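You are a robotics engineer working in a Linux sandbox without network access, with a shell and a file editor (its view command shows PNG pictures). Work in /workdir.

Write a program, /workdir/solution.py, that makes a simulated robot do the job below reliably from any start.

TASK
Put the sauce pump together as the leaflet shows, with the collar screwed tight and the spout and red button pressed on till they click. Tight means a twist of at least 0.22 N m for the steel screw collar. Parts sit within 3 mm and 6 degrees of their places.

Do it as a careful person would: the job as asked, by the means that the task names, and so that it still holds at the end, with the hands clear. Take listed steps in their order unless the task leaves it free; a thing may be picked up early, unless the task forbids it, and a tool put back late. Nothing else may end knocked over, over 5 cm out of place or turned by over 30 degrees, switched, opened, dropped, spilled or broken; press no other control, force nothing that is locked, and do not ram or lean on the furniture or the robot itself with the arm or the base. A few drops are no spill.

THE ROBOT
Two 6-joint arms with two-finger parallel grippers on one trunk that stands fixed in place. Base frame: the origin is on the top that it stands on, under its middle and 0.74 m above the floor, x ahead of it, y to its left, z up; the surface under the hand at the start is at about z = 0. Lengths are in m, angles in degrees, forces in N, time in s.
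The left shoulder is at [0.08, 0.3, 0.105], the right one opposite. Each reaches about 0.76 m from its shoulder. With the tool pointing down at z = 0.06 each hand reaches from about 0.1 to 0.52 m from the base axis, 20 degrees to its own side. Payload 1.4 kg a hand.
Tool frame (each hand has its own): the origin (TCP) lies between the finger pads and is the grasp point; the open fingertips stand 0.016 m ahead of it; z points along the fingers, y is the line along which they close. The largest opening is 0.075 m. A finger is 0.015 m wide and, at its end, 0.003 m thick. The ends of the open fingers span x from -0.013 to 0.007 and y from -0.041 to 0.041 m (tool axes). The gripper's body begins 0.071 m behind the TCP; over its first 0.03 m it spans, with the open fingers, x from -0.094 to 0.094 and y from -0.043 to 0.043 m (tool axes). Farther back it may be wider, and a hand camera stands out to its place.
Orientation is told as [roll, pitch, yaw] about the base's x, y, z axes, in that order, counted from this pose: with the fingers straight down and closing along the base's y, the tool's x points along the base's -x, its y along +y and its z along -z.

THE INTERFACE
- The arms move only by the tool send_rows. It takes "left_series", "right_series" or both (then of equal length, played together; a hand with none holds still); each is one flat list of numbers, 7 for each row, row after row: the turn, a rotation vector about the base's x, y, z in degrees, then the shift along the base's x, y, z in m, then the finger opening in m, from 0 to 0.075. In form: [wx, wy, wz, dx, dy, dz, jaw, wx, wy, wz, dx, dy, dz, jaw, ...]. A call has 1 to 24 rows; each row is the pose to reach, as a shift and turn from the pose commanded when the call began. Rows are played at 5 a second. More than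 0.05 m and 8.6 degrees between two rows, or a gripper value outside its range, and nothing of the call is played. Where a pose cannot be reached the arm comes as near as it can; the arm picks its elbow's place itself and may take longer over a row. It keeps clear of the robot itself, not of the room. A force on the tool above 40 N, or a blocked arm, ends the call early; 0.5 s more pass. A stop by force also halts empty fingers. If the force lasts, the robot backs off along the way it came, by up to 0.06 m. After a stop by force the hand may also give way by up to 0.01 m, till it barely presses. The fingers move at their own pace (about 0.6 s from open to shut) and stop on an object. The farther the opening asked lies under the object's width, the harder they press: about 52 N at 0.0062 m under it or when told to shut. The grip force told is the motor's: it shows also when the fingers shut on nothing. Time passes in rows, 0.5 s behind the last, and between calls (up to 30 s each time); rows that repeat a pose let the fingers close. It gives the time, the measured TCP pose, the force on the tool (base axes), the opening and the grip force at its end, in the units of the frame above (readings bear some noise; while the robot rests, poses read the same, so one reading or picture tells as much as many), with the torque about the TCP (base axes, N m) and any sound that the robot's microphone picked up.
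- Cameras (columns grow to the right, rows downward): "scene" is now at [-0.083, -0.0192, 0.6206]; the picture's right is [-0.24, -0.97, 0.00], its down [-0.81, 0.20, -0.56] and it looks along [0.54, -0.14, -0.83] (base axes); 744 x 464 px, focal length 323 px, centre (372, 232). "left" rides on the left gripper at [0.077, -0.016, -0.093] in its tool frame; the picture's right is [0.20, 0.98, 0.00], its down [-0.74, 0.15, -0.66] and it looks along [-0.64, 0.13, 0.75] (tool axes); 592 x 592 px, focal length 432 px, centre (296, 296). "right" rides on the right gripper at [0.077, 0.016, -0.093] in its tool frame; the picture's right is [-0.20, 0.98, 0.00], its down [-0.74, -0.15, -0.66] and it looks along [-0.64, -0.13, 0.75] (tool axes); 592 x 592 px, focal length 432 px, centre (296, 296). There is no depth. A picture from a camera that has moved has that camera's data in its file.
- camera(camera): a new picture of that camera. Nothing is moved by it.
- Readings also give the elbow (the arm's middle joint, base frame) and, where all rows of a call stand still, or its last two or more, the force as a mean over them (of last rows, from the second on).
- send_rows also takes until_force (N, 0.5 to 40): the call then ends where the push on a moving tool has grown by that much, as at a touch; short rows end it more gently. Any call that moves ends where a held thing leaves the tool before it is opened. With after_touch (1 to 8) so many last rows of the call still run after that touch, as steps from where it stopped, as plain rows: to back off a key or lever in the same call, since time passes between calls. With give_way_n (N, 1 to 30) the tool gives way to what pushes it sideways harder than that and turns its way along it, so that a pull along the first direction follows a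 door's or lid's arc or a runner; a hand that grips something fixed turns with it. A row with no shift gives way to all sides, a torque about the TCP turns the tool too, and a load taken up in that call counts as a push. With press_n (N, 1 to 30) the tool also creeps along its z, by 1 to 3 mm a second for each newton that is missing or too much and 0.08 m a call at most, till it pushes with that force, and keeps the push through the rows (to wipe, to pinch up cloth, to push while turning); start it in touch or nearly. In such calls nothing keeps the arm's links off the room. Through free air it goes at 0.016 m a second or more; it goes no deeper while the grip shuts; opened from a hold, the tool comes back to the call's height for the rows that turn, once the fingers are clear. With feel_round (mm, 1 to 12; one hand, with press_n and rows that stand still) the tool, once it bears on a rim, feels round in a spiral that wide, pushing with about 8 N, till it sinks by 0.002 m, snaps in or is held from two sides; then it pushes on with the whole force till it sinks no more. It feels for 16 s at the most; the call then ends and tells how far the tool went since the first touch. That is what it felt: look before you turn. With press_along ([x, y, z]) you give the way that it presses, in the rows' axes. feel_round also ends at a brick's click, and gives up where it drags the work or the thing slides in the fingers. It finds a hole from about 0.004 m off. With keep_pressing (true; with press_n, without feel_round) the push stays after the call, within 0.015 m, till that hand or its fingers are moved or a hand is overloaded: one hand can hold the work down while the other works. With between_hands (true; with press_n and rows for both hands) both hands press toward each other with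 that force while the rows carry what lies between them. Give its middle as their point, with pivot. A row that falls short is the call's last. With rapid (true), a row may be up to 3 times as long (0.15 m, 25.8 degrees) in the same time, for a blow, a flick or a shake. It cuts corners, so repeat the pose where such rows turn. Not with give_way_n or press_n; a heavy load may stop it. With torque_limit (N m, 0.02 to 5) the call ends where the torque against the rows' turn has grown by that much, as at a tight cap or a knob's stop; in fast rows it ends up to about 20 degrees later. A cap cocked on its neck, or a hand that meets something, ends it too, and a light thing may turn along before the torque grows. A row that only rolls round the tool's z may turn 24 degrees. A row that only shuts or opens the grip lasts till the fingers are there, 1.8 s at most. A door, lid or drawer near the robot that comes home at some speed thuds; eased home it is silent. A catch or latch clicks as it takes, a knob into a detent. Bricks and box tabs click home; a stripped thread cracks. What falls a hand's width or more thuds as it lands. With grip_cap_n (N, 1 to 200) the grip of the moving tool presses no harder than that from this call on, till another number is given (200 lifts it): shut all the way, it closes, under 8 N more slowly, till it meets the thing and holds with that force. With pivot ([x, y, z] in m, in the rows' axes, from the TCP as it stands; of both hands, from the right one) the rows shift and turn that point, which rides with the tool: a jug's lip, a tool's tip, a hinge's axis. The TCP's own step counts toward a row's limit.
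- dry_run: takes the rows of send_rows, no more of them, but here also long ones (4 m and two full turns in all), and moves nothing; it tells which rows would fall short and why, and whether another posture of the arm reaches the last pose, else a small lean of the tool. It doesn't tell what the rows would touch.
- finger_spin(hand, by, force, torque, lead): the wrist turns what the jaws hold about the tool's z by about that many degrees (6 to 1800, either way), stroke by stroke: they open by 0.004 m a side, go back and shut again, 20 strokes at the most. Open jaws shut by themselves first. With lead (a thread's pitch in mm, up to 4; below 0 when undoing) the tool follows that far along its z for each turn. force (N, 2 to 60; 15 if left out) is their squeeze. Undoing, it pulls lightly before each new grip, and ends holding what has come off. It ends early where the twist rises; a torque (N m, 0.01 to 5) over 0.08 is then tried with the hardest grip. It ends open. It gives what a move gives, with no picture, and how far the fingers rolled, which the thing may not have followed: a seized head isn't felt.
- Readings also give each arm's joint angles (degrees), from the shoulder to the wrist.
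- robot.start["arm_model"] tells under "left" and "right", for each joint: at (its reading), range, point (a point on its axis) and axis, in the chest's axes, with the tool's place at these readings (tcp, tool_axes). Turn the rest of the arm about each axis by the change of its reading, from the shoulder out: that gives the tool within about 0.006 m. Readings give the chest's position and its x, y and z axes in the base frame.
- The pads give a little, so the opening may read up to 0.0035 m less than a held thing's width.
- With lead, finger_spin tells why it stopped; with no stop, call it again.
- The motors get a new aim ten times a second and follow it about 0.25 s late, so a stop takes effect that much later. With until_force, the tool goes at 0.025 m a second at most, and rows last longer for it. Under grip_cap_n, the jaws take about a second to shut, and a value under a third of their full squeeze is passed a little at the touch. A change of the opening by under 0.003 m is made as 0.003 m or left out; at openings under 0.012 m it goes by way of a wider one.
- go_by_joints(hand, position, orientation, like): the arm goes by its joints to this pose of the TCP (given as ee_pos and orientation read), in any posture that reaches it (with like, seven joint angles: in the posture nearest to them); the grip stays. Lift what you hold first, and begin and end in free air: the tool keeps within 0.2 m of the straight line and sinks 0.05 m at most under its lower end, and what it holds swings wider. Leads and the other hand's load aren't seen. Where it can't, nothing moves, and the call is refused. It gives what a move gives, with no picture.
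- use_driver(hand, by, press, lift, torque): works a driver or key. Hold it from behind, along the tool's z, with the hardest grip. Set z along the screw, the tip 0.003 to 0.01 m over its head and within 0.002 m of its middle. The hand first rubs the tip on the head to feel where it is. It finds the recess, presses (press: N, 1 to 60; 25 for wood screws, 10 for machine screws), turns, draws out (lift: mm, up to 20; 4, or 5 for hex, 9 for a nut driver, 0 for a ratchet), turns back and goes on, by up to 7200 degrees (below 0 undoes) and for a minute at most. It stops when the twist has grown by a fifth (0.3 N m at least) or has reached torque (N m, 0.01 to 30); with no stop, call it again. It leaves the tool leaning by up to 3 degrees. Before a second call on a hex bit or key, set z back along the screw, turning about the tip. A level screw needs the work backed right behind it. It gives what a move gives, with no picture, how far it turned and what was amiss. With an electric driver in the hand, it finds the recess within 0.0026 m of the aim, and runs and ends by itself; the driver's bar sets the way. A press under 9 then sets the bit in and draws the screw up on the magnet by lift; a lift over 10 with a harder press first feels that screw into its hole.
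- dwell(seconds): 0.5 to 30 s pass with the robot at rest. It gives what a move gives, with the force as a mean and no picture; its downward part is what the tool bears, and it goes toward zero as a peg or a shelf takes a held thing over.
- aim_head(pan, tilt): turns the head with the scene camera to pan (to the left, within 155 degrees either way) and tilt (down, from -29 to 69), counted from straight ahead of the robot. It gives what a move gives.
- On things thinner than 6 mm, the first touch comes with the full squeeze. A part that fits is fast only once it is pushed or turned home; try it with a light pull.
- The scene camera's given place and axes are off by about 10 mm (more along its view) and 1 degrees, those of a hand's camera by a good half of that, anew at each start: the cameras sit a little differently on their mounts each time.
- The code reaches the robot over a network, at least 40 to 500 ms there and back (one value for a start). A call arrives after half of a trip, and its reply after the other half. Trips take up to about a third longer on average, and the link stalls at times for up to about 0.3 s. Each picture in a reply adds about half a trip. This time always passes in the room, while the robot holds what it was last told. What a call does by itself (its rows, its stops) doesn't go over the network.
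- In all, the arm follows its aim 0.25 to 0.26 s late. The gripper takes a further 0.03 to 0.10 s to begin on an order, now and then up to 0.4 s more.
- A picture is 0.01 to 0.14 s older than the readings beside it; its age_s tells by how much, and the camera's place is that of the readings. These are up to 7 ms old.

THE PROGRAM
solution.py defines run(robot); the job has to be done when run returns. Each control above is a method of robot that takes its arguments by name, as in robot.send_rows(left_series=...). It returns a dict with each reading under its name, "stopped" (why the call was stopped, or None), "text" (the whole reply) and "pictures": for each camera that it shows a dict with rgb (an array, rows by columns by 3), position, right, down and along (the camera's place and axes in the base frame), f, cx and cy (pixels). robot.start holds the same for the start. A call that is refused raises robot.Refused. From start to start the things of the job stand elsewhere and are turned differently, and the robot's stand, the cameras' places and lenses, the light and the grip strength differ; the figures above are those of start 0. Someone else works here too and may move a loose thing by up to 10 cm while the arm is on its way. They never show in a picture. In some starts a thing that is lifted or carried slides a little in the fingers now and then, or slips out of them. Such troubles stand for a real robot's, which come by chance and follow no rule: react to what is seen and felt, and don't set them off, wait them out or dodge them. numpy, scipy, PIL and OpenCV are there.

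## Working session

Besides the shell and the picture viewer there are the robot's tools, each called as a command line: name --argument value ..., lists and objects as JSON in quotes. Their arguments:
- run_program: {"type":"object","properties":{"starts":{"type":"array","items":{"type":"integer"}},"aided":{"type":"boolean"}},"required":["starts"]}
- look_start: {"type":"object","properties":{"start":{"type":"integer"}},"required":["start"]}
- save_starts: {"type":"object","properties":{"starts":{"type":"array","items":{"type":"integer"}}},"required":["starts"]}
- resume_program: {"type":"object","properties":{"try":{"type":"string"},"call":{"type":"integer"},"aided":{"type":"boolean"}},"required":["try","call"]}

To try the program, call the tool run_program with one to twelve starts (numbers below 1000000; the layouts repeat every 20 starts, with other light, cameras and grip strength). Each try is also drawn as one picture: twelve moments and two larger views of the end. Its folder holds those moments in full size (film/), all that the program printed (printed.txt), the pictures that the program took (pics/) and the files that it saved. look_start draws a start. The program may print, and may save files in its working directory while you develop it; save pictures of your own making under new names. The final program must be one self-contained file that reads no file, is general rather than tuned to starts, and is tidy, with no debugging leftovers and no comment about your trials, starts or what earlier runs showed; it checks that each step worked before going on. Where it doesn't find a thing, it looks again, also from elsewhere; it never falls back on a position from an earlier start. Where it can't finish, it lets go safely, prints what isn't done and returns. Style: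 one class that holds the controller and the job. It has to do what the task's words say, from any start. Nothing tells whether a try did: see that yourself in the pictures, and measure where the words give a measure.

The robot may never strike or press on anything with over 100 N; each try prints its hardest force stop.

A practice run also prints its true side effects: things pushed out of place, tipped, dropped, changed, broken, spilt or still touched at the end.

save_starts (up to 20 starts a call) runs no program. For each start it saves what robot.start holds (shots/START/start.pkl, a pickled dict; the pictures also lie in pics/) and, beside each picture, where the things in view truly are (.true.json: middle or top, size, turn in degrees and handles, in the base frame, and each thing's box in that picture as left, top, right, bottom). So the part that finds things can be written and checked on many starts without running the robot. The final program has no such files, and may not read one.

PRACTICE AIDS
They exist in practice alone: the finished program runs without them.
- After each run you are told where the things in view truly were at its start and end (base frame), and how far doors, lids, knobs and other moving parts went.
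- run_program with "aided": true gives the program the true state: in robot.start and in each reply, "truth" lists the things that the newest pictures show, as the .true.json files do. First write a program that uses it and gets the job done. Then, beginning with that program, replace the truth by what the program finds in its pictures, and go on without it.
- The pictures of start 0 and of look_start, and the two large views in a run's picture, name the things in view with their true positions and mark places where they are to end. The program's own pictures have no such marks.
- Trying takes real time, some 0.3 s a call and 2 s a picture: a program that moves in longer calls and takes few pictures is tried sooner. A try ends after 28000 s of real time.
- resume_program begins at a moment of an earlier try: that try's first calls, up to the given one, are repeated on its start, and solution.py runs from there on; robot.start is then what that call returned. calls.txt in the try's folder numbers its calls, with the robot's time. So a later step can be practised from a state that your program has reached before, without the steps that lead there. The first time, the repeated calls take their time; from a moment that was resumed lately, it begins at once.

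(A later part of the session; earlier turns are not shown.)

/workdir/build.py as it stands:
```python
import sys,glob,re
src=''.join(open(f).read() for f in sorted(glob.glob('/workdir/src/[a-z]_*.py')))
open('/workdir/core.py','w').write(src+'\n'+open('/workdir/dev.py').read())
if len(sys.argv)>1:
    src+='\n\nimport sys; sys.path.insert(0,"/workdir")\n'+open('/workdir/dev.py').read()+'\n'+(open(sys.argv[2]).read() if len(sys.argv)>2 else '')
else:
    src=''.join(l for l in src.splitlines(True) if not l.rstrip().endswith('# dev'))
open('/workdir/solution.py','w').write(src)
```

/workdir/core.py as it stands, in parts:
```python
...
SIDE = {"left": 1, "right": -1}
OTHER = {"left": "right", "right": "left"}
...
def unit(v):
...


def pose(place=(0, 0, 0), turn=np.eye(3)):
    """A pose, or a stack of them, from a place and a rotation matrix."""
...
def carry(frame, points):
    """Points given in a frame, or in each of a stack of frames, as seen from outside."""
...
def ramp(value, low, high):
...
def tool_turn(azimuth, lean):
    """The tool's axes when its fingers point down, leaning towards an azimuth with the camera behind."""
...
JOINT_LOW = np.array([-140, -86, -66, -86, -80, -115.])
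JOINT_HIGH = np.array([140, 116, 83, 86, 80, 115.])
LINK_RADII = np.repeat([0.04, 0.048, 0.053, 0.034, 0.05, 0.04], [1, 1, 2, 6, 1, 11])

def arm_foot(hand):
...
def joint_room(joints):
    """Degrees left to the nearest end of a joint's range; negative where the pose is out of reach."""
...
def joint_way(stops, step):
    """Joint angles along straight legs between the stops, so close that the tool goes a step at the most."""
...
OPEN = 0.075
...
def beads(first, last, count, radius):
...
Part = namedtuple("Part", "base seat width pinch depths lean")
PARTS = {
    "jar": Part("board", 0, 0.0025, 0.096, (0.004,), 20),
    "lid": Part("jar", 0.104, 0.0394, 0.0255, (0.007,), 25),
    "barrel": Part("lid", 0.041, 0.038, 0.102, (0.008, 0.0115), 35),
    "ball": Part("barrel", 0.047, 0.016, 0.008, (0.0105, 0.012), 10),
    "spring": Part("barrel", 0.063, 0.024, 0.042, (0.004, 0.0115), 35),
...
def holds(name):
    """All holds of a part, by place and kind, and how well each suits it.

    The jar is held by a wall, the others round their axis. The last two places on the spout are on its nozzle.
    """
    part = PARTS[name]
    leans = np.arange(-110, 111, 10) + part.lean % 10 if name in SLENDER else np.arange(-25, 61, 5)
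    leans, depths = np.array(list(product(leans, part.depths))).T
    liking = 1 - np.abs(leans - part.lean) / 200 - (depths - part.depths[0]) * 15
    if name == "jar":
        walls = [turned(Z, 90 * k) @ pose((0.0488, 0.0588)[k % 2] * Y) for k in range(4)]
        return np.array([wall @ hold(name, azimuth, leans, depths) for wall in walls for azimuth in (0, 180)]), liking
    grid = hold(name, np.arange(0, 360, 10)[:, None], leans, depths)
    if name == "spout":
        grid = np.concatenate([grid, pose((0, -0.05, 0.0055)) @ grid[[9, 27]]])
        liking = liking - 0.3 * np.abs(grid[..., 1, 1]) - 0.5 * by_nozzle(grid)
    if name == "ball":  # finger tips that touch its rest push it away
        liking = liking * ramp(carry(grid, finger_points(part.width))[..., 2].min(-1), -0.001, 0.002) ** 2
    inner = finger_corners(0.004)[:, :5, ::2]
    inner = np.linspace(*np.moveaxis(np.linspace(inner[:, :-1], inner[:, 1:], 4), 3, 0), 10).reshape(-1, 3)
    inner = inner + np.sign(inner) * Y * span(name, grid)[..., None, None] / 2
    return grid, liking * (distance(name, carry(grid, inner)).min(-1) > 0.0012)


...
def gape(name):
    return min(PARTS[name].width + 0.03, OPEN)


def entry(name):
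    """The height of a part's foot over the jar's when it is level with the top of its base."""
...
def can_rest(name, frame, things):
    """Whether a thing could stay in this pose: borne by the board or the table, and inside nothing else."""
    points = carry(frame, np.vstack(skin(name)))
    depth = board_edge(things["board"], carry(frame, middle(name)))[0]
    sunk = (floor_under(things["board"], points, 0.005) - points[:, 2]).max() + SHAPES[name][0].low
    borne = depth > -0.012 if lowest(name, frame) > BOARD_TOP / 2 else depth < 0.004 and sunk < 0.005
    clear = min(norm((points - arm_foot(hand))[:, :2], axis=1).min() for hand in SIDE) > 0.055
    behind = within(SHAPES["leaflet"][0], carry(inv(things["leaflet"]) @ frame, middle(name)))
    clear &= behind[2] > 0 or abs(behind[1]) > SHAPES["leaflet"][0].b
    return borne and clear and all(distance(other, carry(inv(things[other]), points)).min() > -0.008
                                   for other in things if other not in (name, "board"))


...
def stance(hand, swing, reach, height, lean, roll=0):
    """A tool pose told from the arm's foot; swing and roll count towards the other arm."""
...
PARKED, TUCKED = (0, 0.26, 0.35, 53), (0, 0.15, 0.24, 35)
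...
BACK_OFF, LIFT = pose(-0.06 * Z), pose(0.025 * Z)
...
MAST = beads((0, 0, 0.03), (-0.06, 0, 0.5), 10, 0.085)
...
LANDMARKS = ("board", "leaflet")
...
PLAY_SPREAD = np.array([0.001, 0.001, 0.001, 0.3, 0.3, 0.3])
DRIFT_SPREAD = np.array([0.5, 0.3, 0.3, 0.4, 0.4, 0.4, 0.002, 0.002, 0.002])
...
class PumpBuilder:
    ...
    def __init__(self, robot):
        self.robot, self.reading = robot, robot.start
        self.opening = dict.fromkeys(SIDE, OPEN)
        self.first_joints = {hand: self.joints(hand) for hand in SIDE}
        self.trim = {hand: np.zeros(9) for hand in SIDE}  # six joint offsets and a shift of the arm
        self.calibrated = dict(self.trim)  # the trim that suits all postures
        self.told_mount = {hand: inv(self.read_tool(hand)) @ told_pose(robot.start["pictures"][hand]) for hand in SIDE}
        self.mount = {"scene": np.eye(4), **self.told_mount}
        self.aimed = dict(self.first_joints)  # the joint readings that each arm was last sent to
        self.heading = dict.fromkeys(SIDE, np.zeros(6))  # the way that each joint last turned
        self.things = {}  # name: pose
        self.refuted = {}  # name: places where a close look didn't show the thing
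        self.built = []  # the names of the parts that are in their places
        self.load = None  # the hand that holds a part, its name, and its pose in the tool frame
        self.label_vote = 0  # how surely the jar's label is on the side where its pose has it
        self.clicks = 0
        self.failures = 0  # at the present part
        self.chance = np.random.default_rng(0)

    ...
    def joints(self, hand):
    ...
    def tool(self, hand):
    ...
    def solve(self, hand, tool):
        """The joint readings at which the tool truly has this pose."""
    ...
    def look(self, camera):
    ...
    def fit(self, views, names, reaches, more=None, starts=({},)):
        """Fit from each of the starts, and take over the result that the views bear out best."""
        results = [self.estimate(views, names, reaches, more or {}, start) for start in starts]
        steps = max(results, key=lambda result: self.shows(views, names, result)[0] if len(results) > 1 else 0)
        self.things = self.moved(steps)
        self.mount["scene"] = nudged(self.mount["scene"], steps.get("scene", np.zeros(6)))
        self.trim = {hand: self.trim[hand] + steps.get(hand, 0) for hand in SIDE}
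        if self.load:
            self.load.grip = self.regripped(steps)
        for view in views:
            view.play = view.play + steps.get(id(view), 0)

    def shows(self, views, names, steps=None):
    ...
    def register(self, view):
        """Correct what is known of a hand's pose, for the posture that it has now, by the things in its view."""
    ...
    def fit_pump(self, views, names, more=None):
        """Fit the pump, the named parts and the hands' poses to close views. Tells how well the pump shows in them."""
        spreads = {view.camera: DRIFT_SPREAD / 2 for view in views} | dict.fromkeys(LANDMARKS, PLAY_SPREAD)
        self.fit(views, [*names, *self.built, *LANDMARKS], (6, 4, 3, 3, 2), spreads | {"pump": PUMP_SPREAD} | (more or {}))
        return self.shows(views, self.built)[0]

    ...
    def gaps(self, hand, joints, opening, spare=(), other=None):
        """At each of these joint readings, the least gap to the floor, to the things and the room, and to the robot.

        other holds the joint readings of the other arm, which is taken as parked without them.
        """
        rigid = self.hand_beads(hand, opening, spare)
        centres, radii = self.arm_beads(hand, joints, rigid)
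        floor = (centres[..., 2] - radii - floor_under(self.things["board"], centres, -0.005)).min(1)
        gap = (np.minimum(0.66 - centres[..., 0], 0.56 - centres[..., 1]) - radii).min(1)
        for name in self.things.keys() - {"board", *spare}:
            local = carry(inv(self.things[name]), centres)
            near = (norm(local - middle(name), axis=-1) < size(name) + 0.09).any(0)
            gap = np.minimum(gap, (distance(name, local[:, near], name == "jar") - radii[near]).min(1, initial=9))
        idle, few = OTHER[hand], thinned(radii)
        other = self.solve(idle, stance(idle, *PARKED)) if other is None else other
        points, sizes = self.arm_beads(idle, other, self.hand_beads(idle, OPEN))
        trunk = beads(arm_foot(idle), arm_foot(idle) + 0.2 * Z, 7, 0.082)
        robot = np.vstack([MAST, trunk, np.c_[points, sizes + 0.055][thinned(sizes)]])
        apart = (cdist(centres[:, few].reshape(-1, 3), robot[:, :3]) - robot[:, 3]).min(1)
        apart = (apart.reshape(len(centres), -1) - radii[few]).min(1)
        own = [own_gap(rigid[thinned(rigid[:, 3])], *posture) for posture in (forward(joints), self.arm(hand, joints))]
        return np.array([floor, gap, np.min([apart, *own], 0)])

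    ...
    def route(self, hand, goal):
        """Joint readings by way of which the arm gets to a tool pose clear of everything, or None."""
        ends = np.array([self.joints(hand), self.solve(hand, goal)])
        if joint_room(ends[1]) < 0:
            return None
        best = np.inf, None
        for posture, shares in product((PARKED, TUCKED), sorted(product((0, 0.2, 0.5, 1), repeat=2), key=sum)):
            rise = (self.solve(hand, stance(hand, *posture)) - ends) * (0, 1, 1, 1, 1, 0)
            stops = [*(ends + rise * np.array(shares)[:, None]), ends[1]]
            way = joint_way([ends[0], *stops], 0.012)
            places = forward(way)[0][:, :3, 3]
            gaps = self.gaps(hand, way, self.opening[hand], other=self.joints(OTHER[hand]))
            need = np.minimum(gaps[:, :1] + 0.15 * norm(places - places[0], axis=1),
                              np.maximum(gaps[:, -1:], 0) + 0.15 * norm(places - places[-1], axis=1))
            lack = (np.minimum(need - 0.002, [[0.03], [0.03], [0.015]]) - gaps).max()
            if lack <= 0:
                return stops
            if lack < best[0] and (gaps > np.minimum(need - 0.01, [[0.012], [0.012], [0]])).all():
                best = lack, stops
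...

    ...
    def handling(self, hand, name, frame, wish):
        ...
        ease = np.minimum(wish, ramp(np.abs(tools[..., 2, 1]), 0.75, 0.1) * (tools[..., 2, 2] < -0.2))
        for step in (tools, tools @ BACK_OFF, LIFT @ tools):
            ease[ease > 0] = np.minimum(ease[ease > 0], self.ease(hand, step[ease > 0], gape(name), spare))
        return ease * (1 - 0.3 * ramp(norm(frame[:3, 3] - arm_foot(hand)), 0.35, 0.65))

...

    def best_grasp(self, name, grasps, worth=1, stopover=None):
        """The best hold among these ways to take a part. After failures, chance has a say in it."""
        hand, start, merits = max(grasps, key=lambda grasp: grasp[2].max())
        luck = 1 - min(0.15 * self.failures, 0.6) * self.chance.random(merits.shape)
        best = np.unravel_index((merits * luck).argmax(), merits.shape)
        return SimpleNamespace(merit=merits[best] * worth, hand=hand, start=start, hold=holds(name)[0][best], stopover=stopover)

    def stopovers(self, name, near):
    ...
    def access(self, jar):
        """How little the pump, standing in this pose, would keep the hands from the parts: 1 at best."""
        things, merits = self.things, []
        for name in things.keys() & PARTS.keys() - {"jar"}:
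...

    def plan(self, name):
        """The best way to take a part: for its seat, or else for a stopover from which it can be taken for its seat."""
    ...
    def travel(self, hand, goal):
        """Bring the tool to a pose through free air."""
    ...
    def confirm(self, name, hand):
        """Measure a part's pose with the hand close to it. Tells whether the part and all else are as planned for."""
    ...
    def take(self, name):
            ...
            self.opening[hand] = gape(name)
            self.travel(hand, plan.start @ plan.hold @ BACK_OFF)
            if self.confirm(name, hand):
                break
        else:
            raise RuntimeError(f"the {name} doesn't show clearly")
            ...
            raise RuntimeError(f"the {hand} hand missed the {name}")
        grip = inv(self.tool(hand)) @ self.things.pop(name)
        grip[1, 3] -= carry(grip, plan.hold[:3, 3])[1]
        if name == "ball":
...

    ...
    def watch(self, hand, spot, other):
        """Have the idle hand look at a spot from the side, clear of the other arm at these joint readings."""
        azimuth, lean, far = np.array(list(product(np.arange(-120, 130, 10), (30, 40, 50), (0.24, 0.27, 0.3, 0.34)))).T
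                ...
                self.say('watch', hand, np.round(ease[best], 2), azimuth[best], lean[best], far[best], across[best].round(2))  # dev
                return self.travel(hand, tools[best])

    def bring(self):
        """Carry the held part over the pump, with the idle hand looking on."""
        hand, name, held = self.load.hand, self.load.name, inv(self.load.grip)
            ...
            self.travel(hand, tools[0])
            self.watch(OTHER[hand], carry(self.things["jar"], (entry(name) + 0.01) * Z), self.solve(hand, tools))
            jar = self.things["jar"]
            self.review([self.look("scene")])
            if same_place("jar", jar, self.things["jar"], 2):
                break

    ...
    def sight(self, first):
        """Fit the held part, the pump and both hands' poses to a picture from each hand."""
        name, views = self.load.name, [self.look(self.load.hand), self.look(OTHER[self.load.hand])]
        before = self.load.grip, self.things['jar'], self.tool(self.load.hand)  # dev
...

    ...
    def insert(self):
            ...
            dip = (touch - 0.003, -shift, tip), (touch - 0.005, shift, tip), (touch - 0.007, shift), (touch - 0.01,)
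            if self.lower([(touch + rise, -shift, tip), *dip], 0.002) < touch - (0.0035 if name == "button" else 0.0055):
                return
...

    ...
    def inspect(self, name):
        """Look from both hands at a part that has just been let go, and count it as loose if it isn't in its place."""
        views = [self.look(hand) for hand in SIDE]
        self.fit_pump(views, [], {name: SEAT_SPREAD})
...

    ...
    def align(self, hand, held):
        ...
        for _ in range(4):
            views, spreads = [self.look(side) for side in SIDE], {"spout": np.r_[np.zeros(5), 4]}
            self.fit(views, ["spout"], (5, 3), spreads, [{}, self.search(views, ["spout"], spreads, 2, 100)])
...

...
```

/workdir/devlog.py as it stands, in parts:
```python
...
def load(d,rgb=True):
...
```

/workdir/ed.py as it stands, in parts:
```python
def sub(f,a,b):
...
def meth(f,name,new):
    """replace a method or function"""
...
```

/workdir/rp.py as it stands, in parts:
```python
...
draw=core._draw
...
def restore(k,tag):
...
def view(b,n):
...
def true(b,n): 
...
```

View /workdir/runs/035_start51/d_085_take_ball.jpg

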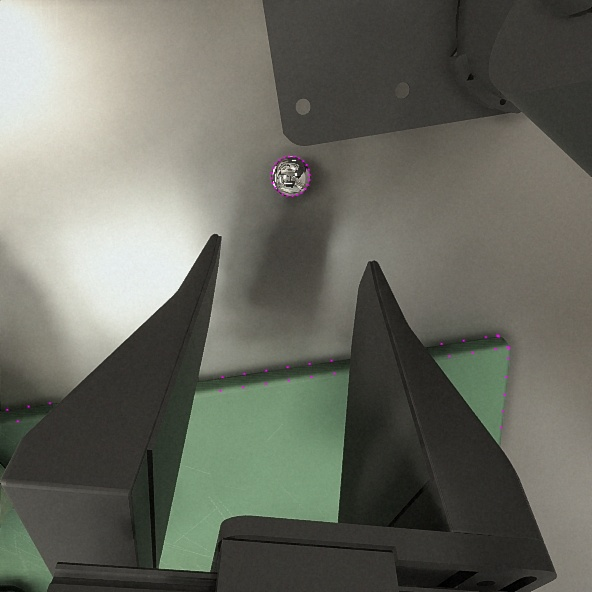

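```bash
cd /workdir && grep -v "sight\|lower\|idle\|twist\|screw\|find " runs/034_start7/dev.txt | cut -c1-170 | sed 's/  */ /g' | head -70; grep -h TROUBLE runs/034_start*/dev.txt | cut -d']' -f2 | sort | uniq -c
```

```text
[34 72s] MARK survey wall 268 cpu 29 mem 737
[34 72s] take jar right 0.13 lean 40 [23.1 13.9]
[38 109s] seen 0.93 [-0.1 -0.3 0. ] [-0.1 -0.1 -0.1 -0.1 -0.1 -0. -0.4 0.1 0.1]
[41 115s] shut tcp [238.6 -92.3 109. ] F [-0.7 0. 0.4] T [ 2. -31. -14.] w 2.9 g 59 | 
[45 123s] down tcp [279.7 108. 112.6] F [-1.3 -1.2 -0.7] T [-15. -19. 15.] w 2.9 g 59 | 
[46 124s] relaxed tcp [279.4 108. 112.8] F [-2. -1.7 -5.5] T [ -9. -19. 14.] w 2.9 g 60 | 
[50 131s] MARK jar wall 357 cpu 59 mem 737
[50 131s] take lid right 0.86 lean 30 False
[53 137s] seen 0.82 [-0.2 -0.3 0. ] [-0. 0.1 0.1 0.3 0.1 -0.1 0.8 -0.5 0.2]
[61 149s] shut tcp [355.6 42. 43.5] F [-0.3 -0.6 0. ] T [-9. 4. 1.] w 38.0 g 59 | 
[62 150s] MARK noway wall 380 cpu 61 mem 737
[62 150s] TROUBLE lid the right hand finds no free way
[62 150s] MARK trouble_62 wall 380 cpu 61 mem 737
[63 155s] TROUBLE lid the lid slipped out of the right hand
[63 155s] MARK trouble_63 wall 387 cpu 61 mem 737
[66 157s] take lid right 0.97 lean 30 False
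[69 163s] seen 0.77 [ 0.6 -0.1 0. ] [-0.2 0.2 0.1 0.2 0.4 0.3 -0.3 -0.9 1.1]
[72 169s] shut tcp [ 396. -214.1 43.3] F [-0.6 0. 0.3] T [-9. 0. -4.] w 38.0 g 59 | 
[102 205s] inspect lid 0.78 356.0 [ -1. 0. 104.6] 0.6 label 0.05
[102 205s] MARK lid wall 475 cpu 69 mem 737
[102 205s] take barrel left 0.63 lean 25 [36.2 20.8]
[106 214s] seen 0.66 [2.8 1.2 0. ] [ 0.2 -0.1 -0. -0.1 0.1 0. 3.5 1.2 1.6]
[109 220s] shut tcp [326.2 164.6 123.8] F [-0.8 0.1 0.5] T [ 0. -5. 0.] w 36.8 g 59 | 
[113 226s] down tcp [356.6 206.4 125. ] F [ 0.9 -0.5 1.2] T [3. 3. 2.] w 36.8 g 59 | 
[114 227s] relaxed tcp [356.8 206.1 124.9] F [-1.6 0.5 -1. ] T [0. 1. 2.] w 36.8 g 59 | 
[116 230s] take barrel left 0.95 lean 45 False
[119 234s] seen 0.76 [2.2 1.6 0. ] [-0.1 0. -0.1 -0.1 -0.7 -0. 4.2 -1.6 0.6]
[122 240s] shut tcp [360.2 213.2 121.2] F [0.5 0.1 0.4] T [2. 1. 0.] w 36.5 g 59 | 
[124 244s] watch right 1.0 70.0 50.0 0.3 0.95
[139 268s] inspect barrel 0.64 217.0 [ 3.6 -0.6 40.4] 2.4 label 0.16
[139 268s] MARK barrel wall 587 cpu 75 mem 737
[139 268s] take ball right 0.92 lean 35 False
[143 274s] seen 0.77 [1.6 1. 0. ] [-0.1 -0. 0.1 0.1 -0.3 0. -0.5 -0.4 -1.3]
[146 280s] shut tcp [213.7 34.8 41.4] F [-1. -1.6 2.6] T [ 5. -4. -1.] w 13.9 g 59 | 
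[163 301s] MARK ball wall 634 cpu 78 mem 737
[163 301s] take spring left 0.36 lean 105 [35.9 18.4]
[167 309s] take spring left 0.36 lean 105 [35.9 18.4]
[170 312s] seen 0.98 [0.7 1. 0. ] [ 0.4 -0.1 -0.1 -0.2 0. -0.2 1.4 -0.6 1.3]
[174 319s] shut tcp [471.1 153.4 22.8] F [-0.6 -0.1 1.4] T [1. 0. 0.] w 22.0 g 59 | 
[178 327s] down tcp [379. 217.6 33.5] F [ 0.6 -0.7 2.6] T [7. 2. 0.] w 22.0 g 59 | 
[179 328s] relaxed tcp [379. 217.6 33.7] F [-0.4 0. -0.6] T [ 2. -2. 0.] w 22.0 g 58 | 
[181 331s] take spring left 0.67 lean 75 False
[184 334s] seen 0.46 [0.3 0.5 0. ] [ 0.5 -0.1 -0.1 -0.1 -0.1 -0.2 1.3 -0.7 0.2]
[184 334s] take spring left 0.96 lean 35 False
[187 341s] seen 0.09 [ 2.2 -1.4 0. ] [-0. -0. -0.1 -0. -0.6 0.2 4.8 -1.7 0.8]
[189 346s] take spring left 0.72 lean 65 False
[192 351s] seen 0.44 [-5. 2.2 0. ] [ 0.3 -0.1 -0. -0. -0.1 -0.1 1.1 -0.6 0.3]
[196 358s] shut tcp [383. 225.4 33.2] F [1.3 0.6 1.2] T [3. 2. 4.] w 22.3 g 60 | 
[198 365s] watch right 0.98 80.0 40.0 0.3 0.95
[213 386s] MARK spring wall 759 cpu 90 mem 737
[213 386s] take piston right 0.27 lean 95 False
[217 393s] seen 0.91 [-1. 0.2 0.4] [ 0.5 0. 0. -0. -0. -0.2 -0.8 -0.4 -0.3]
[223 402s] shut tcp [473.5 -70.4 49.8] F [ 0.3 0.3 -0.1] T [ 2. -1. 1.] w 10.7 g 59 | 
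[228 408s] TROUBLE piston the piston doesn't show over the pump
[228 408s] MARK trouble_228 wall 792 cpu 93 mem 737
[232 419s] TROUBLE piston the piston slipped out of the right hand
[232 419s] MARK trouble_232 wall 807 cpu 93 mem 737
[235 422s] take piston right 0.28 lean 55 [ 35.4 -15.1]
[238 427s] seen 0.85 [-2.9 0.3 0. ] [ 0.4 -0.3 -0.1 -0.1 0.3 0.1 0.5 -1.6 -2.1]
[241 433s] shut tcp [ 316.6 -165.3 28.1] F [-0.7 -0.1 -0.1] T [-3. 2. 2.] w 10.4 g 59 | 
[245 441s] down tcp [ 293.5 -115.6 29.2] F [-1.2 0.6 3.7] T [-2. 2. -1.] w 10.4 g 59 | 
[246 442s] relaxed tcp [ 295.1 -115.6 29.7] F [-0.2 0.6 -0.4] T [-1. -3. -1.] w 10.4 g 59 | 
[248 445s] take piston right 0.7 lean 65 False
[252 452s] seen 0.85 [ 2.5 -0.7 0. ] [-0. -0.1 -0.1 -0.3 0.1 0.3 -1.2 -0.1 -0.2]
[255 458s] shut tcp [ 297.4 -117.9 31.1] F [-0.1 -0.1 1.1] T [-3. 0. -1.] w 10.7 g 60 | 
[287 496s] inspect piston 0.91 97.0 [ -0.8 1. 119.2] 0.7 label 0.16
[287 496s] MARK piston wall 920 cpu 100 mem 737
[287 496s] take collar right 0.95 lean 40 False
[290 503s] seen 0.78 [0.2 0.5 0. ] [-0.1 0.1 0.1 0.3 0.1 0.4 0.1 -1.1 -1.8]
[294 510s] shut tcp [ 298. -441. 32.4] F [-0.6 0.7 0.1] T [-1. 0. 2.] w 48.1 g 59 | 
     10  TROUBLE ball the ball can't be found
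      1  TROUBLE ball the ball slipped out of the left hand
      1  TROUBLE barrel the barrel doesn't show clearly
      3  TROUBLE barrel the left hand missed the barrel
      1  TROUBLE button the right hand missed the button
      1  TROUBLE collar the collar slipped out of the right hand
      1  TROUBLE lid the lid slipped out of the left hand
      1  TROUBLE lid the lid slipped out of the right hand
      2  TROUBLE lid the lid won't go into its place
      1  TROUBLE lid the right hand finds no free way
      1  TROUBLE piston the piston doesn't show over the pump
      1  TROUBLE piston the piston slipped out of the right hand
      8  TROUBLE spout no hand can get at the spout
      1  TROUBLE spout the spout can't be found
```

```bash
cd /workdir && cat > t1.py <<'E'
from rp import *
b=restore('034_start7','noway'); b.reading=b.robot.L[62]; b.refuted={}
h='right'; print({k:(v[:3,3]*1000).round() for k,v in b.things.items()}); print(b.goal[:3,3], b.tool(h)[:3,3])
ends=np.array([b.joints(h),b.solve(h,b.goal)]); print(ends)
print(b.gaps(h,ends,0,other=b.joints('left')).T*1000)
for posture, shares in product((PARKED, TUCKED), sorted(product((0, 0.2, 0.5, 1), repeat=2), key=sum)):
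    rise = (b.solve(h, stance(h, *posture)) - ends) * (0, 1, 1, 1, 1, 0)
    stops = [*(ends + rise * np.array(shares)[:, None]), ends[1]]
    way = joint_way([ends[0], *stops], 0.012)
    g=b.gaps(h,way,0,other=b.joints('left')); 
    if shares[0]==shares[1] or shares==(0.5,0): print(posture,shares,g.min(1)*1000,g.argmin(1),len(way))
print(b.route(h,b.goal))
E
OMP_NUM_THREADS=1 python3 t1.py; grep -A3 "^\[223 " runs/034_start7/dev.txt | cut -c1-250; ls runs/034_start7/d_22*.jpg runs/034_start7/d_0[56]*.jpg
```

```text
{'board': array([ 290., -112.,    0.]), 'leaflet': array([470., -96.,   0.]), 'button': array([ 154., -215.,    9.]), 'piston': array([426., -72.,  10.]), 'barrel': array([329., 165.,  12.]), 'collar': array([ 301., -441.,   12.]), 'rest': array([216.,  39.,  12.]), 'spring': array([432., 153.,  12.]), 'spout': array([497.,  13.,   0.]), 'ball': array([216.,  39.,  22.]), 'jar': array([232., 140.,  12.])}
[0.2 0.1 0.2] [0.4 0.  0.1]
[[ 50.4  28.5  -4.2  45.7 -15.2  34. ]
 [ 65.9  29.3 -30.7  65.9   3.6  -0.8]]
[[ 17.4  23.8 102.9]
 [132.5  20.5  -4.4]]
(0, 0.26, 0.35, 53) (0, 0) [ 17.4 -11.7  -4.4] [ 0 11 25] 27
(0, 0.26, 0.35, 53) (0.2, 0.2) [17.4 -1.  -4.4] [ 0  9 35] 36
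(0, 0.26, 0.35, 53) (0.5, 0) [17.4  8.5 -4.4] [ 0  7 38] 40
(0, 0.26, 0.35, 53) (0.5, 0.5) [17.4  8.5 -4.4] [ 0  7 50] 51
(0, 0.26, 0.35, 53) (1, 1) [17.4  8.  -4.4] [ 0  7 75] 76
(0, 0.15, 0.24, 35) (0, 0) [ 17.4 -11.7  -4.4] [ 0 11 25] 27
(0, 0.15, 0.24, 35) (0.2, 0.2) [17.4 -1.2 -4.4] [ 0 11 36] 37
(0, 0.15, 0.24, 35) (0.5, 0) [17.4  6.9 -4.4] [ 0  7 39] 41
(0, 0.15, 0.24, 35) (0.5, 0.5) [17.4  6.9 -4.4] [ 0  7 54] 55
(0, 0.15, 0.24, 35) (1, 1) [17.4  6.8 -4.4] [ 0  7 84] 85
None
[223 402s] shut tcp [473.5 -70.4  49.8] F [ 0.3  0.3 -0.1] T [ 2. -1.  1.] w 10.7 g 59 | 
[226 408s] find collar (-3, 0.24)
[228 408s] sight grip [ 1.8  1.  -3.4] [0.1 1.4 1. ] jar [0. 0.] tool [ 0.  0. -0.] [87  0  0  0  0  0] at [  4.2   3.6 166.1]
[228 408s] TROUBLE piston the piston doesn't show over the pump
runs/034_start7/d_053_take_lid.jpg
runs/034_start7/d_069_take_lid.jpg
runs/034_start7/d_228_sight_piston.jpg
```

View /workdir/runs/034_start7/d_228_sight_piston.jpg

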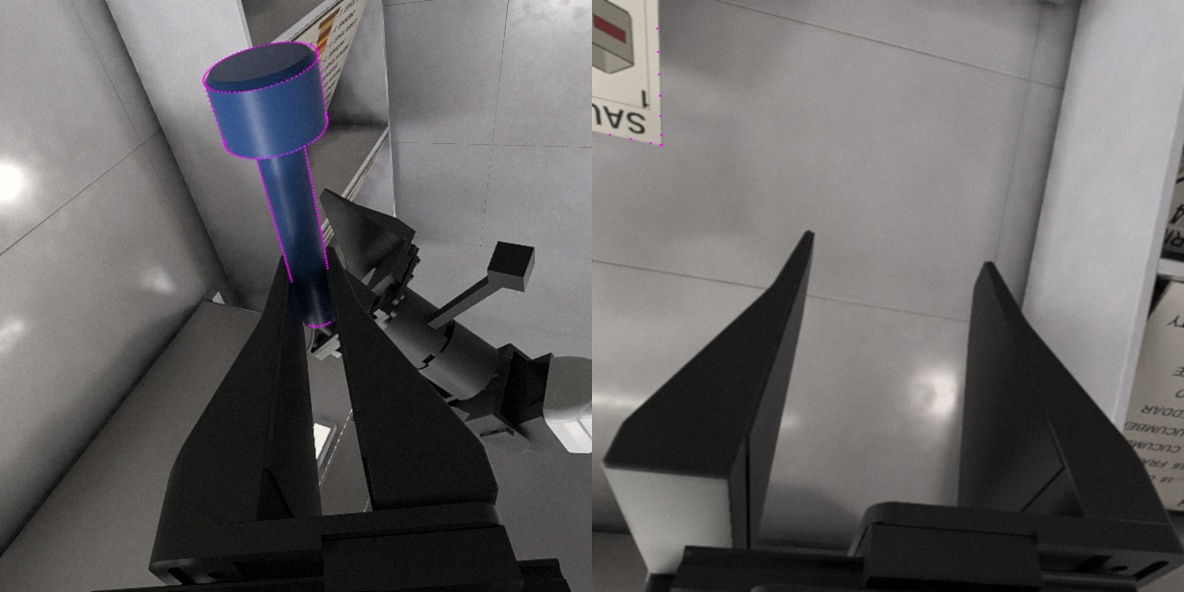

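```bash
cd /workdir && cat > t1.py <<'E'
from rp import *
b=restore('034_start7','noway'); b.reading=b.robot.L[62]; b.refuted={}
h='right'; j=b.solve(h,b.goal)[None]
print(b.gaps(h,j,0,other=b.joints('left')).T*1000, b.gaps(h,j,0,('lid',),other=b.joints('left')).T*1000, b.gaps(h,j,0,('lid',)).T*1000)
for n in (217,223,224,225,226,227,228,230,232,233,235):
    t=true(b,n); print(n,t['jar']['centre'],t['jar']['yaw'],t['piston']['centre'])
E
OMP_NUM_THREADS=1 python3 t1.py; sed -n 224,236p runs/034_start7/calls.txt | cut -c1-120
```

```text
[[132.5  20.5  -4.4]] [[146.5  55.6  -4.4]] [[146.5  55.6  -2.3]]
217 [0.229, 0.14, 0.068] 151.0 [0.461, -0.069, 0.03]
223 [0.229, 0.14, 0.068] 151.0 [0.46, -0.07, 0.03]
224 [0.229, 0.14, 0.068] 151.0 [0.46, -0.07, 0.051]
225 [0.229, 0.14, 0.068] 151.0 [0.224, 0.139, 0.215]
226 [0.229, 0.14, 0.068] 151.0 [0.224, 0.139, 0.215]
227 [0.229, 0.14, 0.068] 151.0 [0.224, 0.139, 0.215]
228 [0.229, 0.14, 0.068] 151.0 [0.224, 0.139, 0.215]
230 [0.229, 0.14, 0.068] 151.0 [0.312, -0.3, 0.329]
232 [0.229, 0.14, 0.068] 151.0 [0.347, -0.15, 0.022]
233 [0.229, 0.14, 0.068] 151.0 [0.347, -0.15, 0.022]
235 [0.229, 0.14, 0.068] 151.0 [0.347, -0.15, 0.022]
224 403.8 s send_rows
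225 408.2 s send_rows
226 408.4 s camera
227 408.9 s camera
228 409.2 s camera
229 411.7 s send_rows
230 416.3 s send_rows
231 416.4 s camera
232 419.1 s send_rows
233 422.0 s send_rows
234 422.1 s camera
235 422.5 s camera
236 427.4 s send_rows
```

```bash
cd /workdir && cat > t2.py <<'E'
from ed import *
# ball grip
sub('a','"ball": Part("barrel", 0.047, 0.016, 0.008, (0.0105, 0.012), 10),','"ball": Part("barrel", 0.047, 0.016, 0.008, (0.0115, 0.0125), 5),')
sub('a','-0.001, 0.002) ** 2','0, 0.0035) ** 2')
sub('a','''    return min(PARTS[name].width + 0.03, OPEN)''','''    """How far the fingers open for a part. For the ball they stay inside the rim of its rest."""
    return min(PARTS[name].width + (0.016 if name == "ball" else 0.03), OPEN)''')
# mounting plates
sub('b','''    clear = min(norm((points - arm_foot(hand))[:, :2], axis=1).min() for hand in SIDE) > 0.055
''','''    from_foot = np.abs(np.abs(points) - arm_foot("left"))[:, :2]
    clear = norm(from_foot, axis=1).min() > 0.055 and (from_foot > FOOT_PLATE).any(1).all()
''')
sub('a','''LINK_RADII = ''','''FOOT_PLATE = (0.033, 0.097)  # the half sides of the plate that an arm stands on
LINK_RADII = ''')
sub('e','''        robot = np.vstack([MAST, trunk, np.c_''','''        plate = beads(arm_foot(hand) - 0.07 * Y, arm_foot(hand) + 0.07 * Y, 7, 0.058)
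        robot = np.vstack([MAST, trunk, plate, np.c_''')
# routes
sub('e','''        best = np.inf, None
        for posture, shares in product((PARKED, TUCKED), sorted(product((0, 0.2, 0.5, 1), repeat=2), key=sum)):
            rise = (self.solve(hand, stance(hand, *posture)) - ends) * (0, 1, 1, 1, 1, 0)
''','''        above = np.clip(self.solve(hand, pose(0.12 * Z) @ np.array([self.tool(hand), goal])), JOINT_LOW, JOINT_HIGH)
        rises = [(self.solve(hand, stance(hand, *posture)) - ends) * (0, 1, 1, 1, 1, 0) for posture in (PARKED, TUCKED)]
        best = np.inf, None
        for rise, shares in product([*rises, np.nan_to_num(above - ends)], sorted(product((0, 0.2, 0.5, 1), repeat=2), key=sum)):
''')
# failed holds
sub('c','''        self.built = []  #''','''        self.misses = []  # the hands and tool poses with which taking a part went wrong
        self.built = []  #''')
sub('e','''        for step in (tools, tools @ BACK_OFF, LIFT @ tools):
''','''        for missed in (tool for side, tool in self.misses if side == hand):
            unlike = np.maximum(norm((tools - missed)[..., :3, 3], axis=-1) / 0.04, norm(tools - missed, axis=(-2, -1)))
            ease = ease * (0.4 + 0.6 * ramp(unlike, 0.3, 1))
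        for step in (tools, tools @ BACK_OFF, LIFT @ tools):
''')
meth('e','best_grasp','''
    def best_grasp(self, name, grasps, worth=1, stopover=None):
        """The best hold among these ways to take a part."""
        hand, start, merits = max(grasps, key=lambda grasp: grasp[2].max())
        best = np.unravel_index(merits.argmax(), merits.shape)
        return SimpleNamespace(merit=merits[best] * worth, hand=hand, start=start, hold=holds(name)[0][best], stopover=stopover)
''')
sub('h','''touch - (0.0035 if name == "button" else 0.0055)''' ,'x') if 0 else None
sub('g','''touch - (0.0035 if name == "button" else 0.0055)''','''touch - (0.0035 if name in ("lid", "button") else 0.0055)''')
E
python3 t2.py; python3 build.py; cat > t1.py <<'E'
from rp import *
b=restore('034_start7',228); b.reading=b.robot.L[225]; b.refuted={}; b.misses=[]
hand='left'; spot=carry(b.things['jar'],(entry('piston')+0.01)*Z); 
held=inv(b.load.grip); other=b.solve('right',np.array([b.tool('right'),pose(-0.05*Z)@b.tool('right')]))
azimuth, lean, far = np.array(list(product(np.arange(-180, 180, 10), (0,10,20,30, 40, 50,60), (0.18,0.21,0.24, 0.27, 0.3, 0.34,.38)))).T
turns = tool_turn(azimuth, lean)
tools = pose(spot, turns) @ pose(-carry(b.mount[hand], far[:, None] * unit((0, -0.25, 1))))
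ease = np.minimum.reduce([b.ease(hand, tools @ pose(0.015 * Z), OPEN, other=joints) for joints in other])
print((joint_room(b.solve(hand,tools))>1).sum(), b.tool('right')[:3,2])
for k in np.argsort(-ease)[:25]: print(azimuth[k],lean[k],far[k],'%.2f'%ease[k])
E
OMP_NUM_THREADS=1 python3 t1.py; ls runs/034_start7/pics | head -3
```

```text
69 [0.5 0.9 0.1]
-180.0 0.0 0.18 0.00
-180.0 0.0 0.21 0.00
-180.0 0.0 0.24 0.00
-180.0 0.0 0.27 0.00
-180.0 0.0 0.3 0.00
-180.0 0.0 0.34 0.00
-180.0 0.0 0.38 0.00
-180.0 10.0 0.18 0.00
-180.0 10.0 0.21 0.00
-180.0 10.0 0.24 0.00
-180.0 10.0 0.27 0.00
-180.0 10.0 0.3 0.00
-180.0 10.0 0.34 0.00
-180.0 10.0 0.38 0.00
-180.0 20.0 0.18 0.00
-180.0 20.0 0.21 0.00
-180.0 20.0 0.24 0.00
-180.0 20.0 0.27 0.00
-180.0 20.0 0.3 0.00
-180.0 20.0 0.34 0.00
-180.0 20.0 0.38 0.00
-180.0 30.0 0.18 0.00
-180.0 30.0 0.21 0.00
-180.0 30.0 0.24 0.00
-180.0 30.0 0.27 0.00
000_left.json
000_left.png
000_right.json
```

View /workdir/runs/034_start7/d_034_survey.jpg

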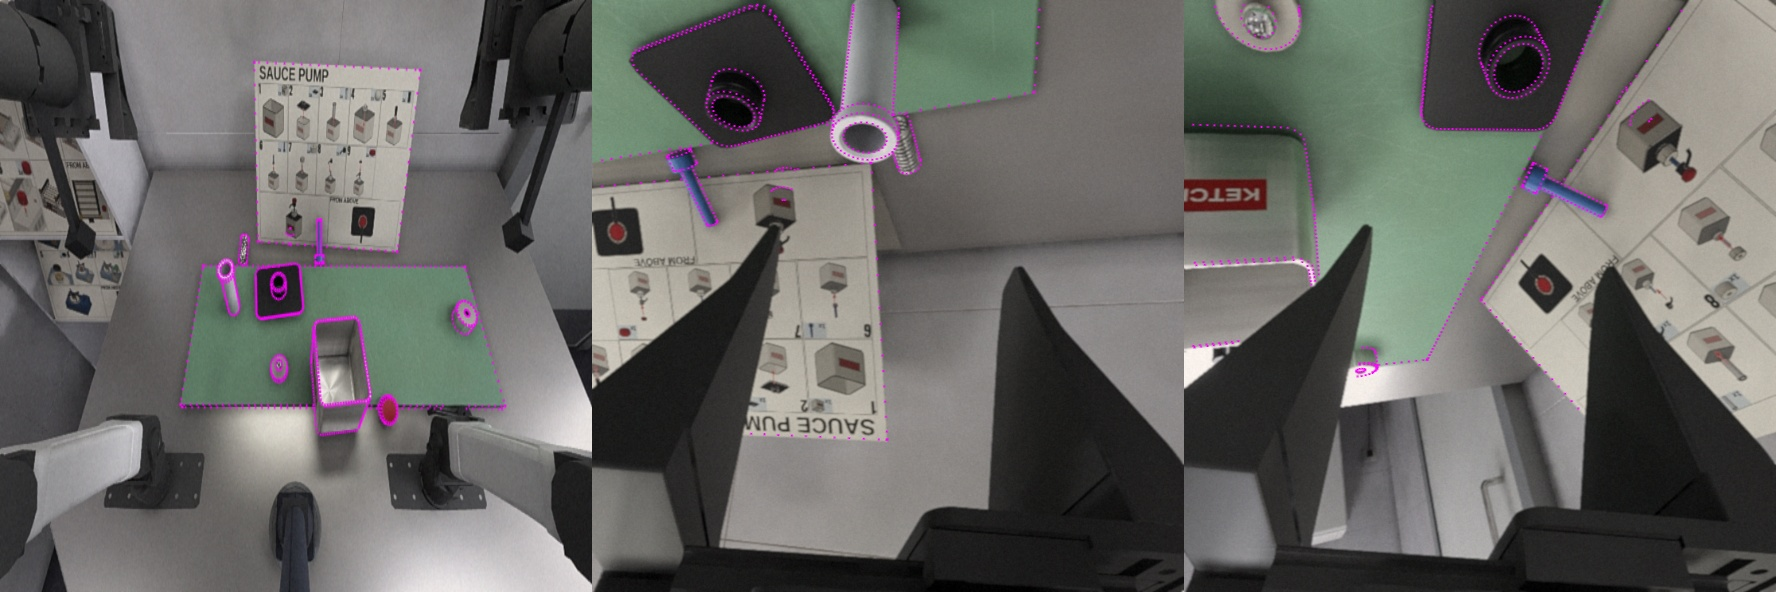

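```bash
cd /workdir && cat > t2.py <<'E'
from ed import *
sub('c','''        self.label_vote = 0  #''','''        self.onlookers = tuple(SIDE)  # the two cameras that see the pump's top
        self.label_vote = 0  #''')
sub('g','''        """Have the idle hand look at a spot from the side, clear of the other arm at these joint readings."""''',
'''        """Have the idle hand look at a spot from the side, clear of the other arm at these joint readings. Tells whether it can."""''')
sub('g','''                return self.travel(hand, tools[best])
''','''                self.travel(hand, tools[best])
                return True
        return False
''')
sub('g','''            self.watch(OTHER[hand], carry(self.things["jar"], (entry(name) + 0.01) * Z), self.solve(hand, tools))
            jar = self.things["jar"]
''','''            jar = self.things["jar"]
            watched = self.watch(OTHER[hand], carry(jar, (entry(name) + 0.01) * Z), self.solve(hand, tools))
            self.onlookers = hand, OTHER[hand] if watched else "scene"
''')
sub('g','''        """Carry the held part over the pump, with the idle hand looking on."""''','''        """Carry the held part over the pump, with the idle hand or else the head looking on."""''')
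sub('g','''to a picture from each hand."""
        name, views = self.load.name, [self.look(self.load.hand), self.look(OTHER[self.load.hand])]''','''to a picture from each side."""
        name, views = self.load.name, [self.look(camera) for camera in self.onlookers]''')
sub('g','''            for view in views:
                self.register(view)''','''            for view in views:
                if view.camera in SIDE:
                    self.register(view)''')
sub('d','''{view.camera: DRIFT_SPREAD / 2 for view in views} | dict.fromkeys(LANDMARKS, PLAY_SPREAD)''','''dict.fromkeys(SIDE, DRIFT_SPREAD / 2) | dict.fromkeys(LANDMARKS, PLAY_SPREAD)''')
sub('h','''        """Look from both hands at a part that has just been let go, and count it as loose if it isn't in its place."""
        views = [self.look(hand) for hand in SIDE]''','''        """Look at a part that has just been let go, and count it as loose if it isn't in its place."""
        views = [self.look(camera) for camera in self.onlookers]''')
sub('h','''[self.look(side) for side in SIDE]''','''[self.look(camera) for camera in self.onlookers]''')
sub('g','''            self.travel(hand, plan.start @ plan.hold @ BACK_OFF)
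            if self.confirm(name, hand):
                break
''','''            self.misses.append((hand, plan.start @ plan.hold))  # till the part is gripped, or the plan outdated
            self.travel(hand, plan.start @ plan.hold @ BACK_OFF)
            if self.confirm(name, hand):
                break
            self.misses.pop()
''')
sub('g','''        grip = inv(self.tool(hand)) @ self.things.pop(name)
''','''        self.misses.pop()
        grip = inv(self.tool(hand)) @ self.things.pop(name)
''')
sub('e','''        """How little the pump, standing in this pose, would keep the hands from the parts: 1 at best."""
        things, merits = self.things, []''','''        """How little the pump, standing in this pose, would cramp the arms and keep them from the parts: 1 at best."""
        things, merits = self.things, [3 * (norm(jar[:2, 3] - arm_foot(hand)[:2]) - 0.15) for hand in SIDE]''')
E
python3 t2.py; python3 build.py; cat > t1.py <<'E'
from rp import *
import os; os.environ['SAY']='1'
b=restore('034_start7',228); b.refuted={}; b.misses=[]
print(b.load.grip[:3,3])
vs=[view(b,227),view(b,226)]
b.look=lambda c: next(v for v in vs if v.camera==c); b.onlookers=('right','scene')
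b.sight(True); b.sight(False)
cv2.imwrite('v/m.png',draw(b,vs[1],sc=3)[300:1100,400:1400])
E
OMP_NUM_THREADS=1 python3 t1.py; cat t_plan.py
```

```text
[0.1 0.  0. ]
sight grip [ 0.   0.  -0.2] [-0.  -0.1 -0. ] jar [0.8 1.2] tool [-0.5 -0.6 -0.5] [87 53  0 88  0 94] at [  4.4   6.1 165.5]
sight grip [-0.  -0.   0.1] [0. 0. 0.] jar [0.3 0.1] tool [-0.3 -0.3 -0.2] [87 59  0 87  0 95] at [  4.6   6.6 165.3]
from t_find import *
def two(i):
    b,V,th=setup(i); b.things=pickle.load(open(f'v/things{i}.pkl','rb')); t=time.time(); b.calibrated=dict(b.trim)
    if 'rest' in b.things: b.things['ball']=pose(Z*.010)@b.things['rest']
    o=f"{i}"
    for n in PARTS:
        j=b.things['jar']
        if n=='jar' and slant(j)<2 and board_edge(b.things['board'],j[:3,3])[0]>0.032 and norm(j[:2,3]-WORK_PLACE)<0.16: b.built=['jar']; continue
        if n in b.things:
            for k in range(3):
                try: p=b.plan(n)
                except RuntimeError as e: o+=f' {n} NONE'; break
                o+=f" {n[:3] if not k else '>'} {p.hand[0]}{p.merit*100:.0f}/{180-slant(p.hold):.0f}"
                if p.stopover is None: break
                b.things[n]=p.stopover; o+=f"{(p.stopover[:2,3]*100).astype(int)}{'L' if slant(p.stopover)>1 else ''}"
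                if n=='jar': break
        b.things[n]=b.things['jar']@pose(Z*PARTS[n].seat); b.built.append(n)
    return o+f' {time.time()-t:.0f}s'
if __name__=='__main__':
  with Pool(2) as p:
    for s in p.imap(two,list(map(int,sys.argv[1:])) or range(20)): print(s,flush=True)
```

```bash
cd /workdir && export OMP_NUM_THREADS=1 OPENBLAS_NUM_THREADS=1 && time python3 t_plan.py 2>&1 | cut -c1-260
```

```text
0 lid l92/30 bar l90/45 bal r89/10 spr l34/105[29 17]L > l58/95 pis r92/35 col r89/50 spo r91/45 but r55/0[ 31 -27] > r97/40 7s
1 jar r58/20[25 -6] lid l91/25 bar l95/45 bal l88/10 spr l98/35 pis r89/35 col r41/15[ 25 -22] > r96/30 spo r47/15[ 31 -21] > r91/35 but r99/35 13s
2 lid l96/25 bar l95/45 bal l98/5 spr l94/35 pis l88/35 col r95/40 spo r80/55 but r87/45 4s
3 jar r41/25[26 -2] lid l96/25 bar r79/45 bal l96/5 spr l99/35 pis r95/45 col r100/30 spo r16/20[ 32 -20] > r92/35 but r95/35 31s
4 lid l92/25 bar l53/95 bal l98/5 spr l99/35 pis l99/35 col r92/35 spo r49/5[ 34 -19] > r79/40 but r91/40 16s
5 jar l64/30[27  0] lid l97/25 bar l94/45 bal l98/5 spr l97/35 col r97/35 but r95/35 7s
6 jar r40/30[33 -8] lid l94/30 bar l94/45 bal l98/5 spr l99/35 pis l85/45 col l81/60 spo r91/35 but l91/40 28s
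7 jar r13/35[ 34 -13] lid r86/25 bar l89/55 bal r91/10 spr l36/105[29 14]L > l63/85 pis r28/85 col r97/35 spout NONE but l58/60 48s
8 jar r68/20[ 35 -11] lid l93/30 bar r81/45 bal r87/10 spr l94/45 pis r95/45 col r97/35 spo r53/25[ 32 -26] > r81/45 but l91/45 10s
9 lid l91/30 bar l90/45 bal l87/5 spr l69/75 pis l83/45 col l87/40 spo r51/35[42 -8] > l73/45 but r97/40 15s
10 lid l94/25 bar l91/45 bal l98/5 spr l99/35 pis l87/35 col r97/35 spo r53/20[ 32 -19] > r76/45 but r96/35 6s
11 jar r67/20[27 -7] lid l69/50 bar l95/45 bal l97/5 spr l100/35 pis r95/35 spo r85/35 but l55/55 7s
12 lid l93/25 bar l94/45 bal l96/0 spr l97/35 pis r89/35 col r97/35 spo r56/5[ 31 -20] > r84/40 but r96/40 7s
13 jar r64/30[28  0] lid r95/25 bar l80/65 bal l97/0 pis l66/65 col r93/35 spo r80/45 but r97/35 7s
14 lid l97/25 bar l95/45 bal l95/5 spr l96/35 pis r100/35 col r97/35 spo r56/20[ 31 -19] > r79/50 but r90/45 6s
15 lid l98/25 bar l95/45 bal l98/5 spr l95/35 pis l95/35 col r95/35 spo r95/40 but r50/5[ 34 -16] > r97/40 5s
16 lid l93/25 bar l94/45 bal l98/5 spr l97/35 pis r95/35 col r97/35 spo r44/10[ 32 -25] > r88/35 but r64/35 6s
17 jar l61/30[26  0] lid l98/25 bar l45/105[26 19]L > l70/85 bal l98/5 spr l98/35 pis r43/45 col r97/35 spo r40/5[ 32 -20] > r84/35 but r76/50 10s
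18 lid l92/20 bar l100/35 bal l98/5 spr l34/55 pis r96/35 col r97/35 spo r80/40 but r96/40 5s
19 jar r45/20[31 -6] lid l92/25 bar l17/105[37 14]L > l45/35[32 16]L > l91/45 bal l91/10 spr l73/65 pis r95/35 col r94/35 spo r51/5[ 32 -22] > r72/50 but r97/40 79s
real	3m24.510s
user	4m57.102s
sys	0m27.684s
```

```bash
cd /workdir && export OMP_NUM_THREADS=1 OPENBLAS_NUM_THREADS=1 && cat t_s7b.py; python3 -c "
import pickle
for i in (3,7): t=pickle.load(open(f'v/things{i}.pkl','rb'))['spout']; print(t.round(3))"; time python3 t_s7b.py 2>&1 | tail -12
```

```text
from rp import *
b=restore('034_start7','collar'); b.reading=b.robot.L[463]
f=b.things['spout']=pose((0.140,-0.381,0),spin(Z,172))
for name in ('spout','button'):
  try:
    p=b.plan(name); print(name,p.merit,p.hand,180-slant(p.hold),p.stopover is not None and p.stopover[:3,3])
  except Exception as e: print(e)
hand='right'
az,le,de=np.array(list(product(np.arange(0,360,10),np.arange(-60,91,5),(0.007,0.011,0.015)))).T
H=hold('spout',az,le,de); T=f@H; J=b.solve(hand,T); jr=joint_room(J); ok=jr>1
G=np.full((3,len(J)),-1.); G[:,ok]=b.gaps(hand,J[ok],gape('spout'),('spout',))
m=np.minimum(G[1],G[2]); m[G[0]<0]=-1
for i in np.argsort(-m)[:14]: print('   az',az[i],'lean',le[i],de[i],'room %.0f'%jr[i],G[:,i]*1000,J[i], b.ease(hand,np.array([T[i],T[i]@BACK_OFF,LIFT@T[i]]),gape('spout'),('spout',))*100)
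[[-0.273 -0.962  0.     0.159]
 [ 0.962 -0.273  0.    -0.321]
 [ 0.     0.     1.     0.012]
 [ 0.     0.     0.     1.   ]]
[[-0.987 -0.16   0.     0.138]
 [ 0.16  -0.987  0.    -0.383]
 [ 0.     0.     1.     0.   ]
 [ 0.     0.     0.     1.   ]]
   az 200.0 lean -30.0 0.015 room 15 [ 1.4 90.8 11.9] [-14.8   9.7  41.5  70.5 -11.2 -20.6] [82.   2.5 53.5]
   az 190.0 lean -35.0 0.011 room 13 [  0.6 101.8  11.7] [-19.   17.1  37.4  73.2 -10.  -14.5] [77.5  0.  38.6]
   az 200.0 lean -25.0 0.015 room 17 [ 2.1 91.7 11.6] [-16.2   4.4  43.9  68.5  -9.7 -22.9] [79.8 14.4 65.4]
   az 190.0 lean -30.0 0.015 room 14 [  5.6 103.8  10.8] [-19.8  11.8  39.1  71.8  -8.9 -16.1] [73.8  0.  46.6]
   az 180.0 lean -35.0 0.015 room 11 [  2.2 110.   10.1] [-24.1  18.6  34.5  75.4  -7.3 -10.2] [63.5  0.  25.5]
   az 190.0 lean -30.0 0.011 room 15 [  2.1 102.2  10. ] [-20.   11.9  39.9  70.8  -8.9 -16.2] [67.8  1.4 52.7]
   az 170.0 lean -35.0 0.015 room 10 [  0.7 115.9   9.6] [-29.3  19.8  32.9  76.3  -4.6  -6.3] [57.6  0.  20.1]
   az 200.0 lean -25.0 0.011 room 18 [ 0.7 90.6  9.3] [-16.4   4.6  44.6  67.5  -9.8 -23.1] [62.1 20.3 64.6]
   az 200.0 lean -20.0 0.015 room 19 [ 2.8 92.5  8.7] [-17.9  -0.9  46.2  66.7  -8.  -25.3] [58.1 25.1 61.4]
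   az 190.0 lean -25.0 0.015 room 16 [  7.3 104.3   8.5] [-20.9   6.5  41.7  69.5  -7.6 -17.9] [56.8  9.  60. ]
   az 180.0 lean -30.0 0.015 room 13 [  3.3 109.6   7.5] [-24.8  13.4  37.2  72.8  -6.5 -11.6] [49.7  0.  40.6]
   az 200.0 lean -20.0 0.011 room 20 [ 1.7 91.4  6.6] [-18.1  -0.6  46.9  65.7  -8.1 -25.5] [41.8 31.1 56.2]
real	0m2.270s
user	0m1.590s
sys	0m0.619s
```

```bash
cd /workdir && export OMP_NUM_THREADS=1 OPENBLAS_NUM_THREADS=1 && sed -i "s/^f=b.things/b.misses=[]; b.refuted={}\nf=b.things/" t_s7b.py && python3 t_s7b.py 2>&1 | head -3; ls exp; grep -l dry_run exp/* | head
```

```text
no hand can get at the spout
button 0.5788152396157048 left 59.999999999933834 False
   az 200.0 lean -35.0 0.015 room 13 [ 0.7 89.9 12.2] [-13.6  15.   39.1  72.7 -12.5 -18.4] [80.5  0.  41. ]
cur.py
e1.py
lib.py
survey.py
```

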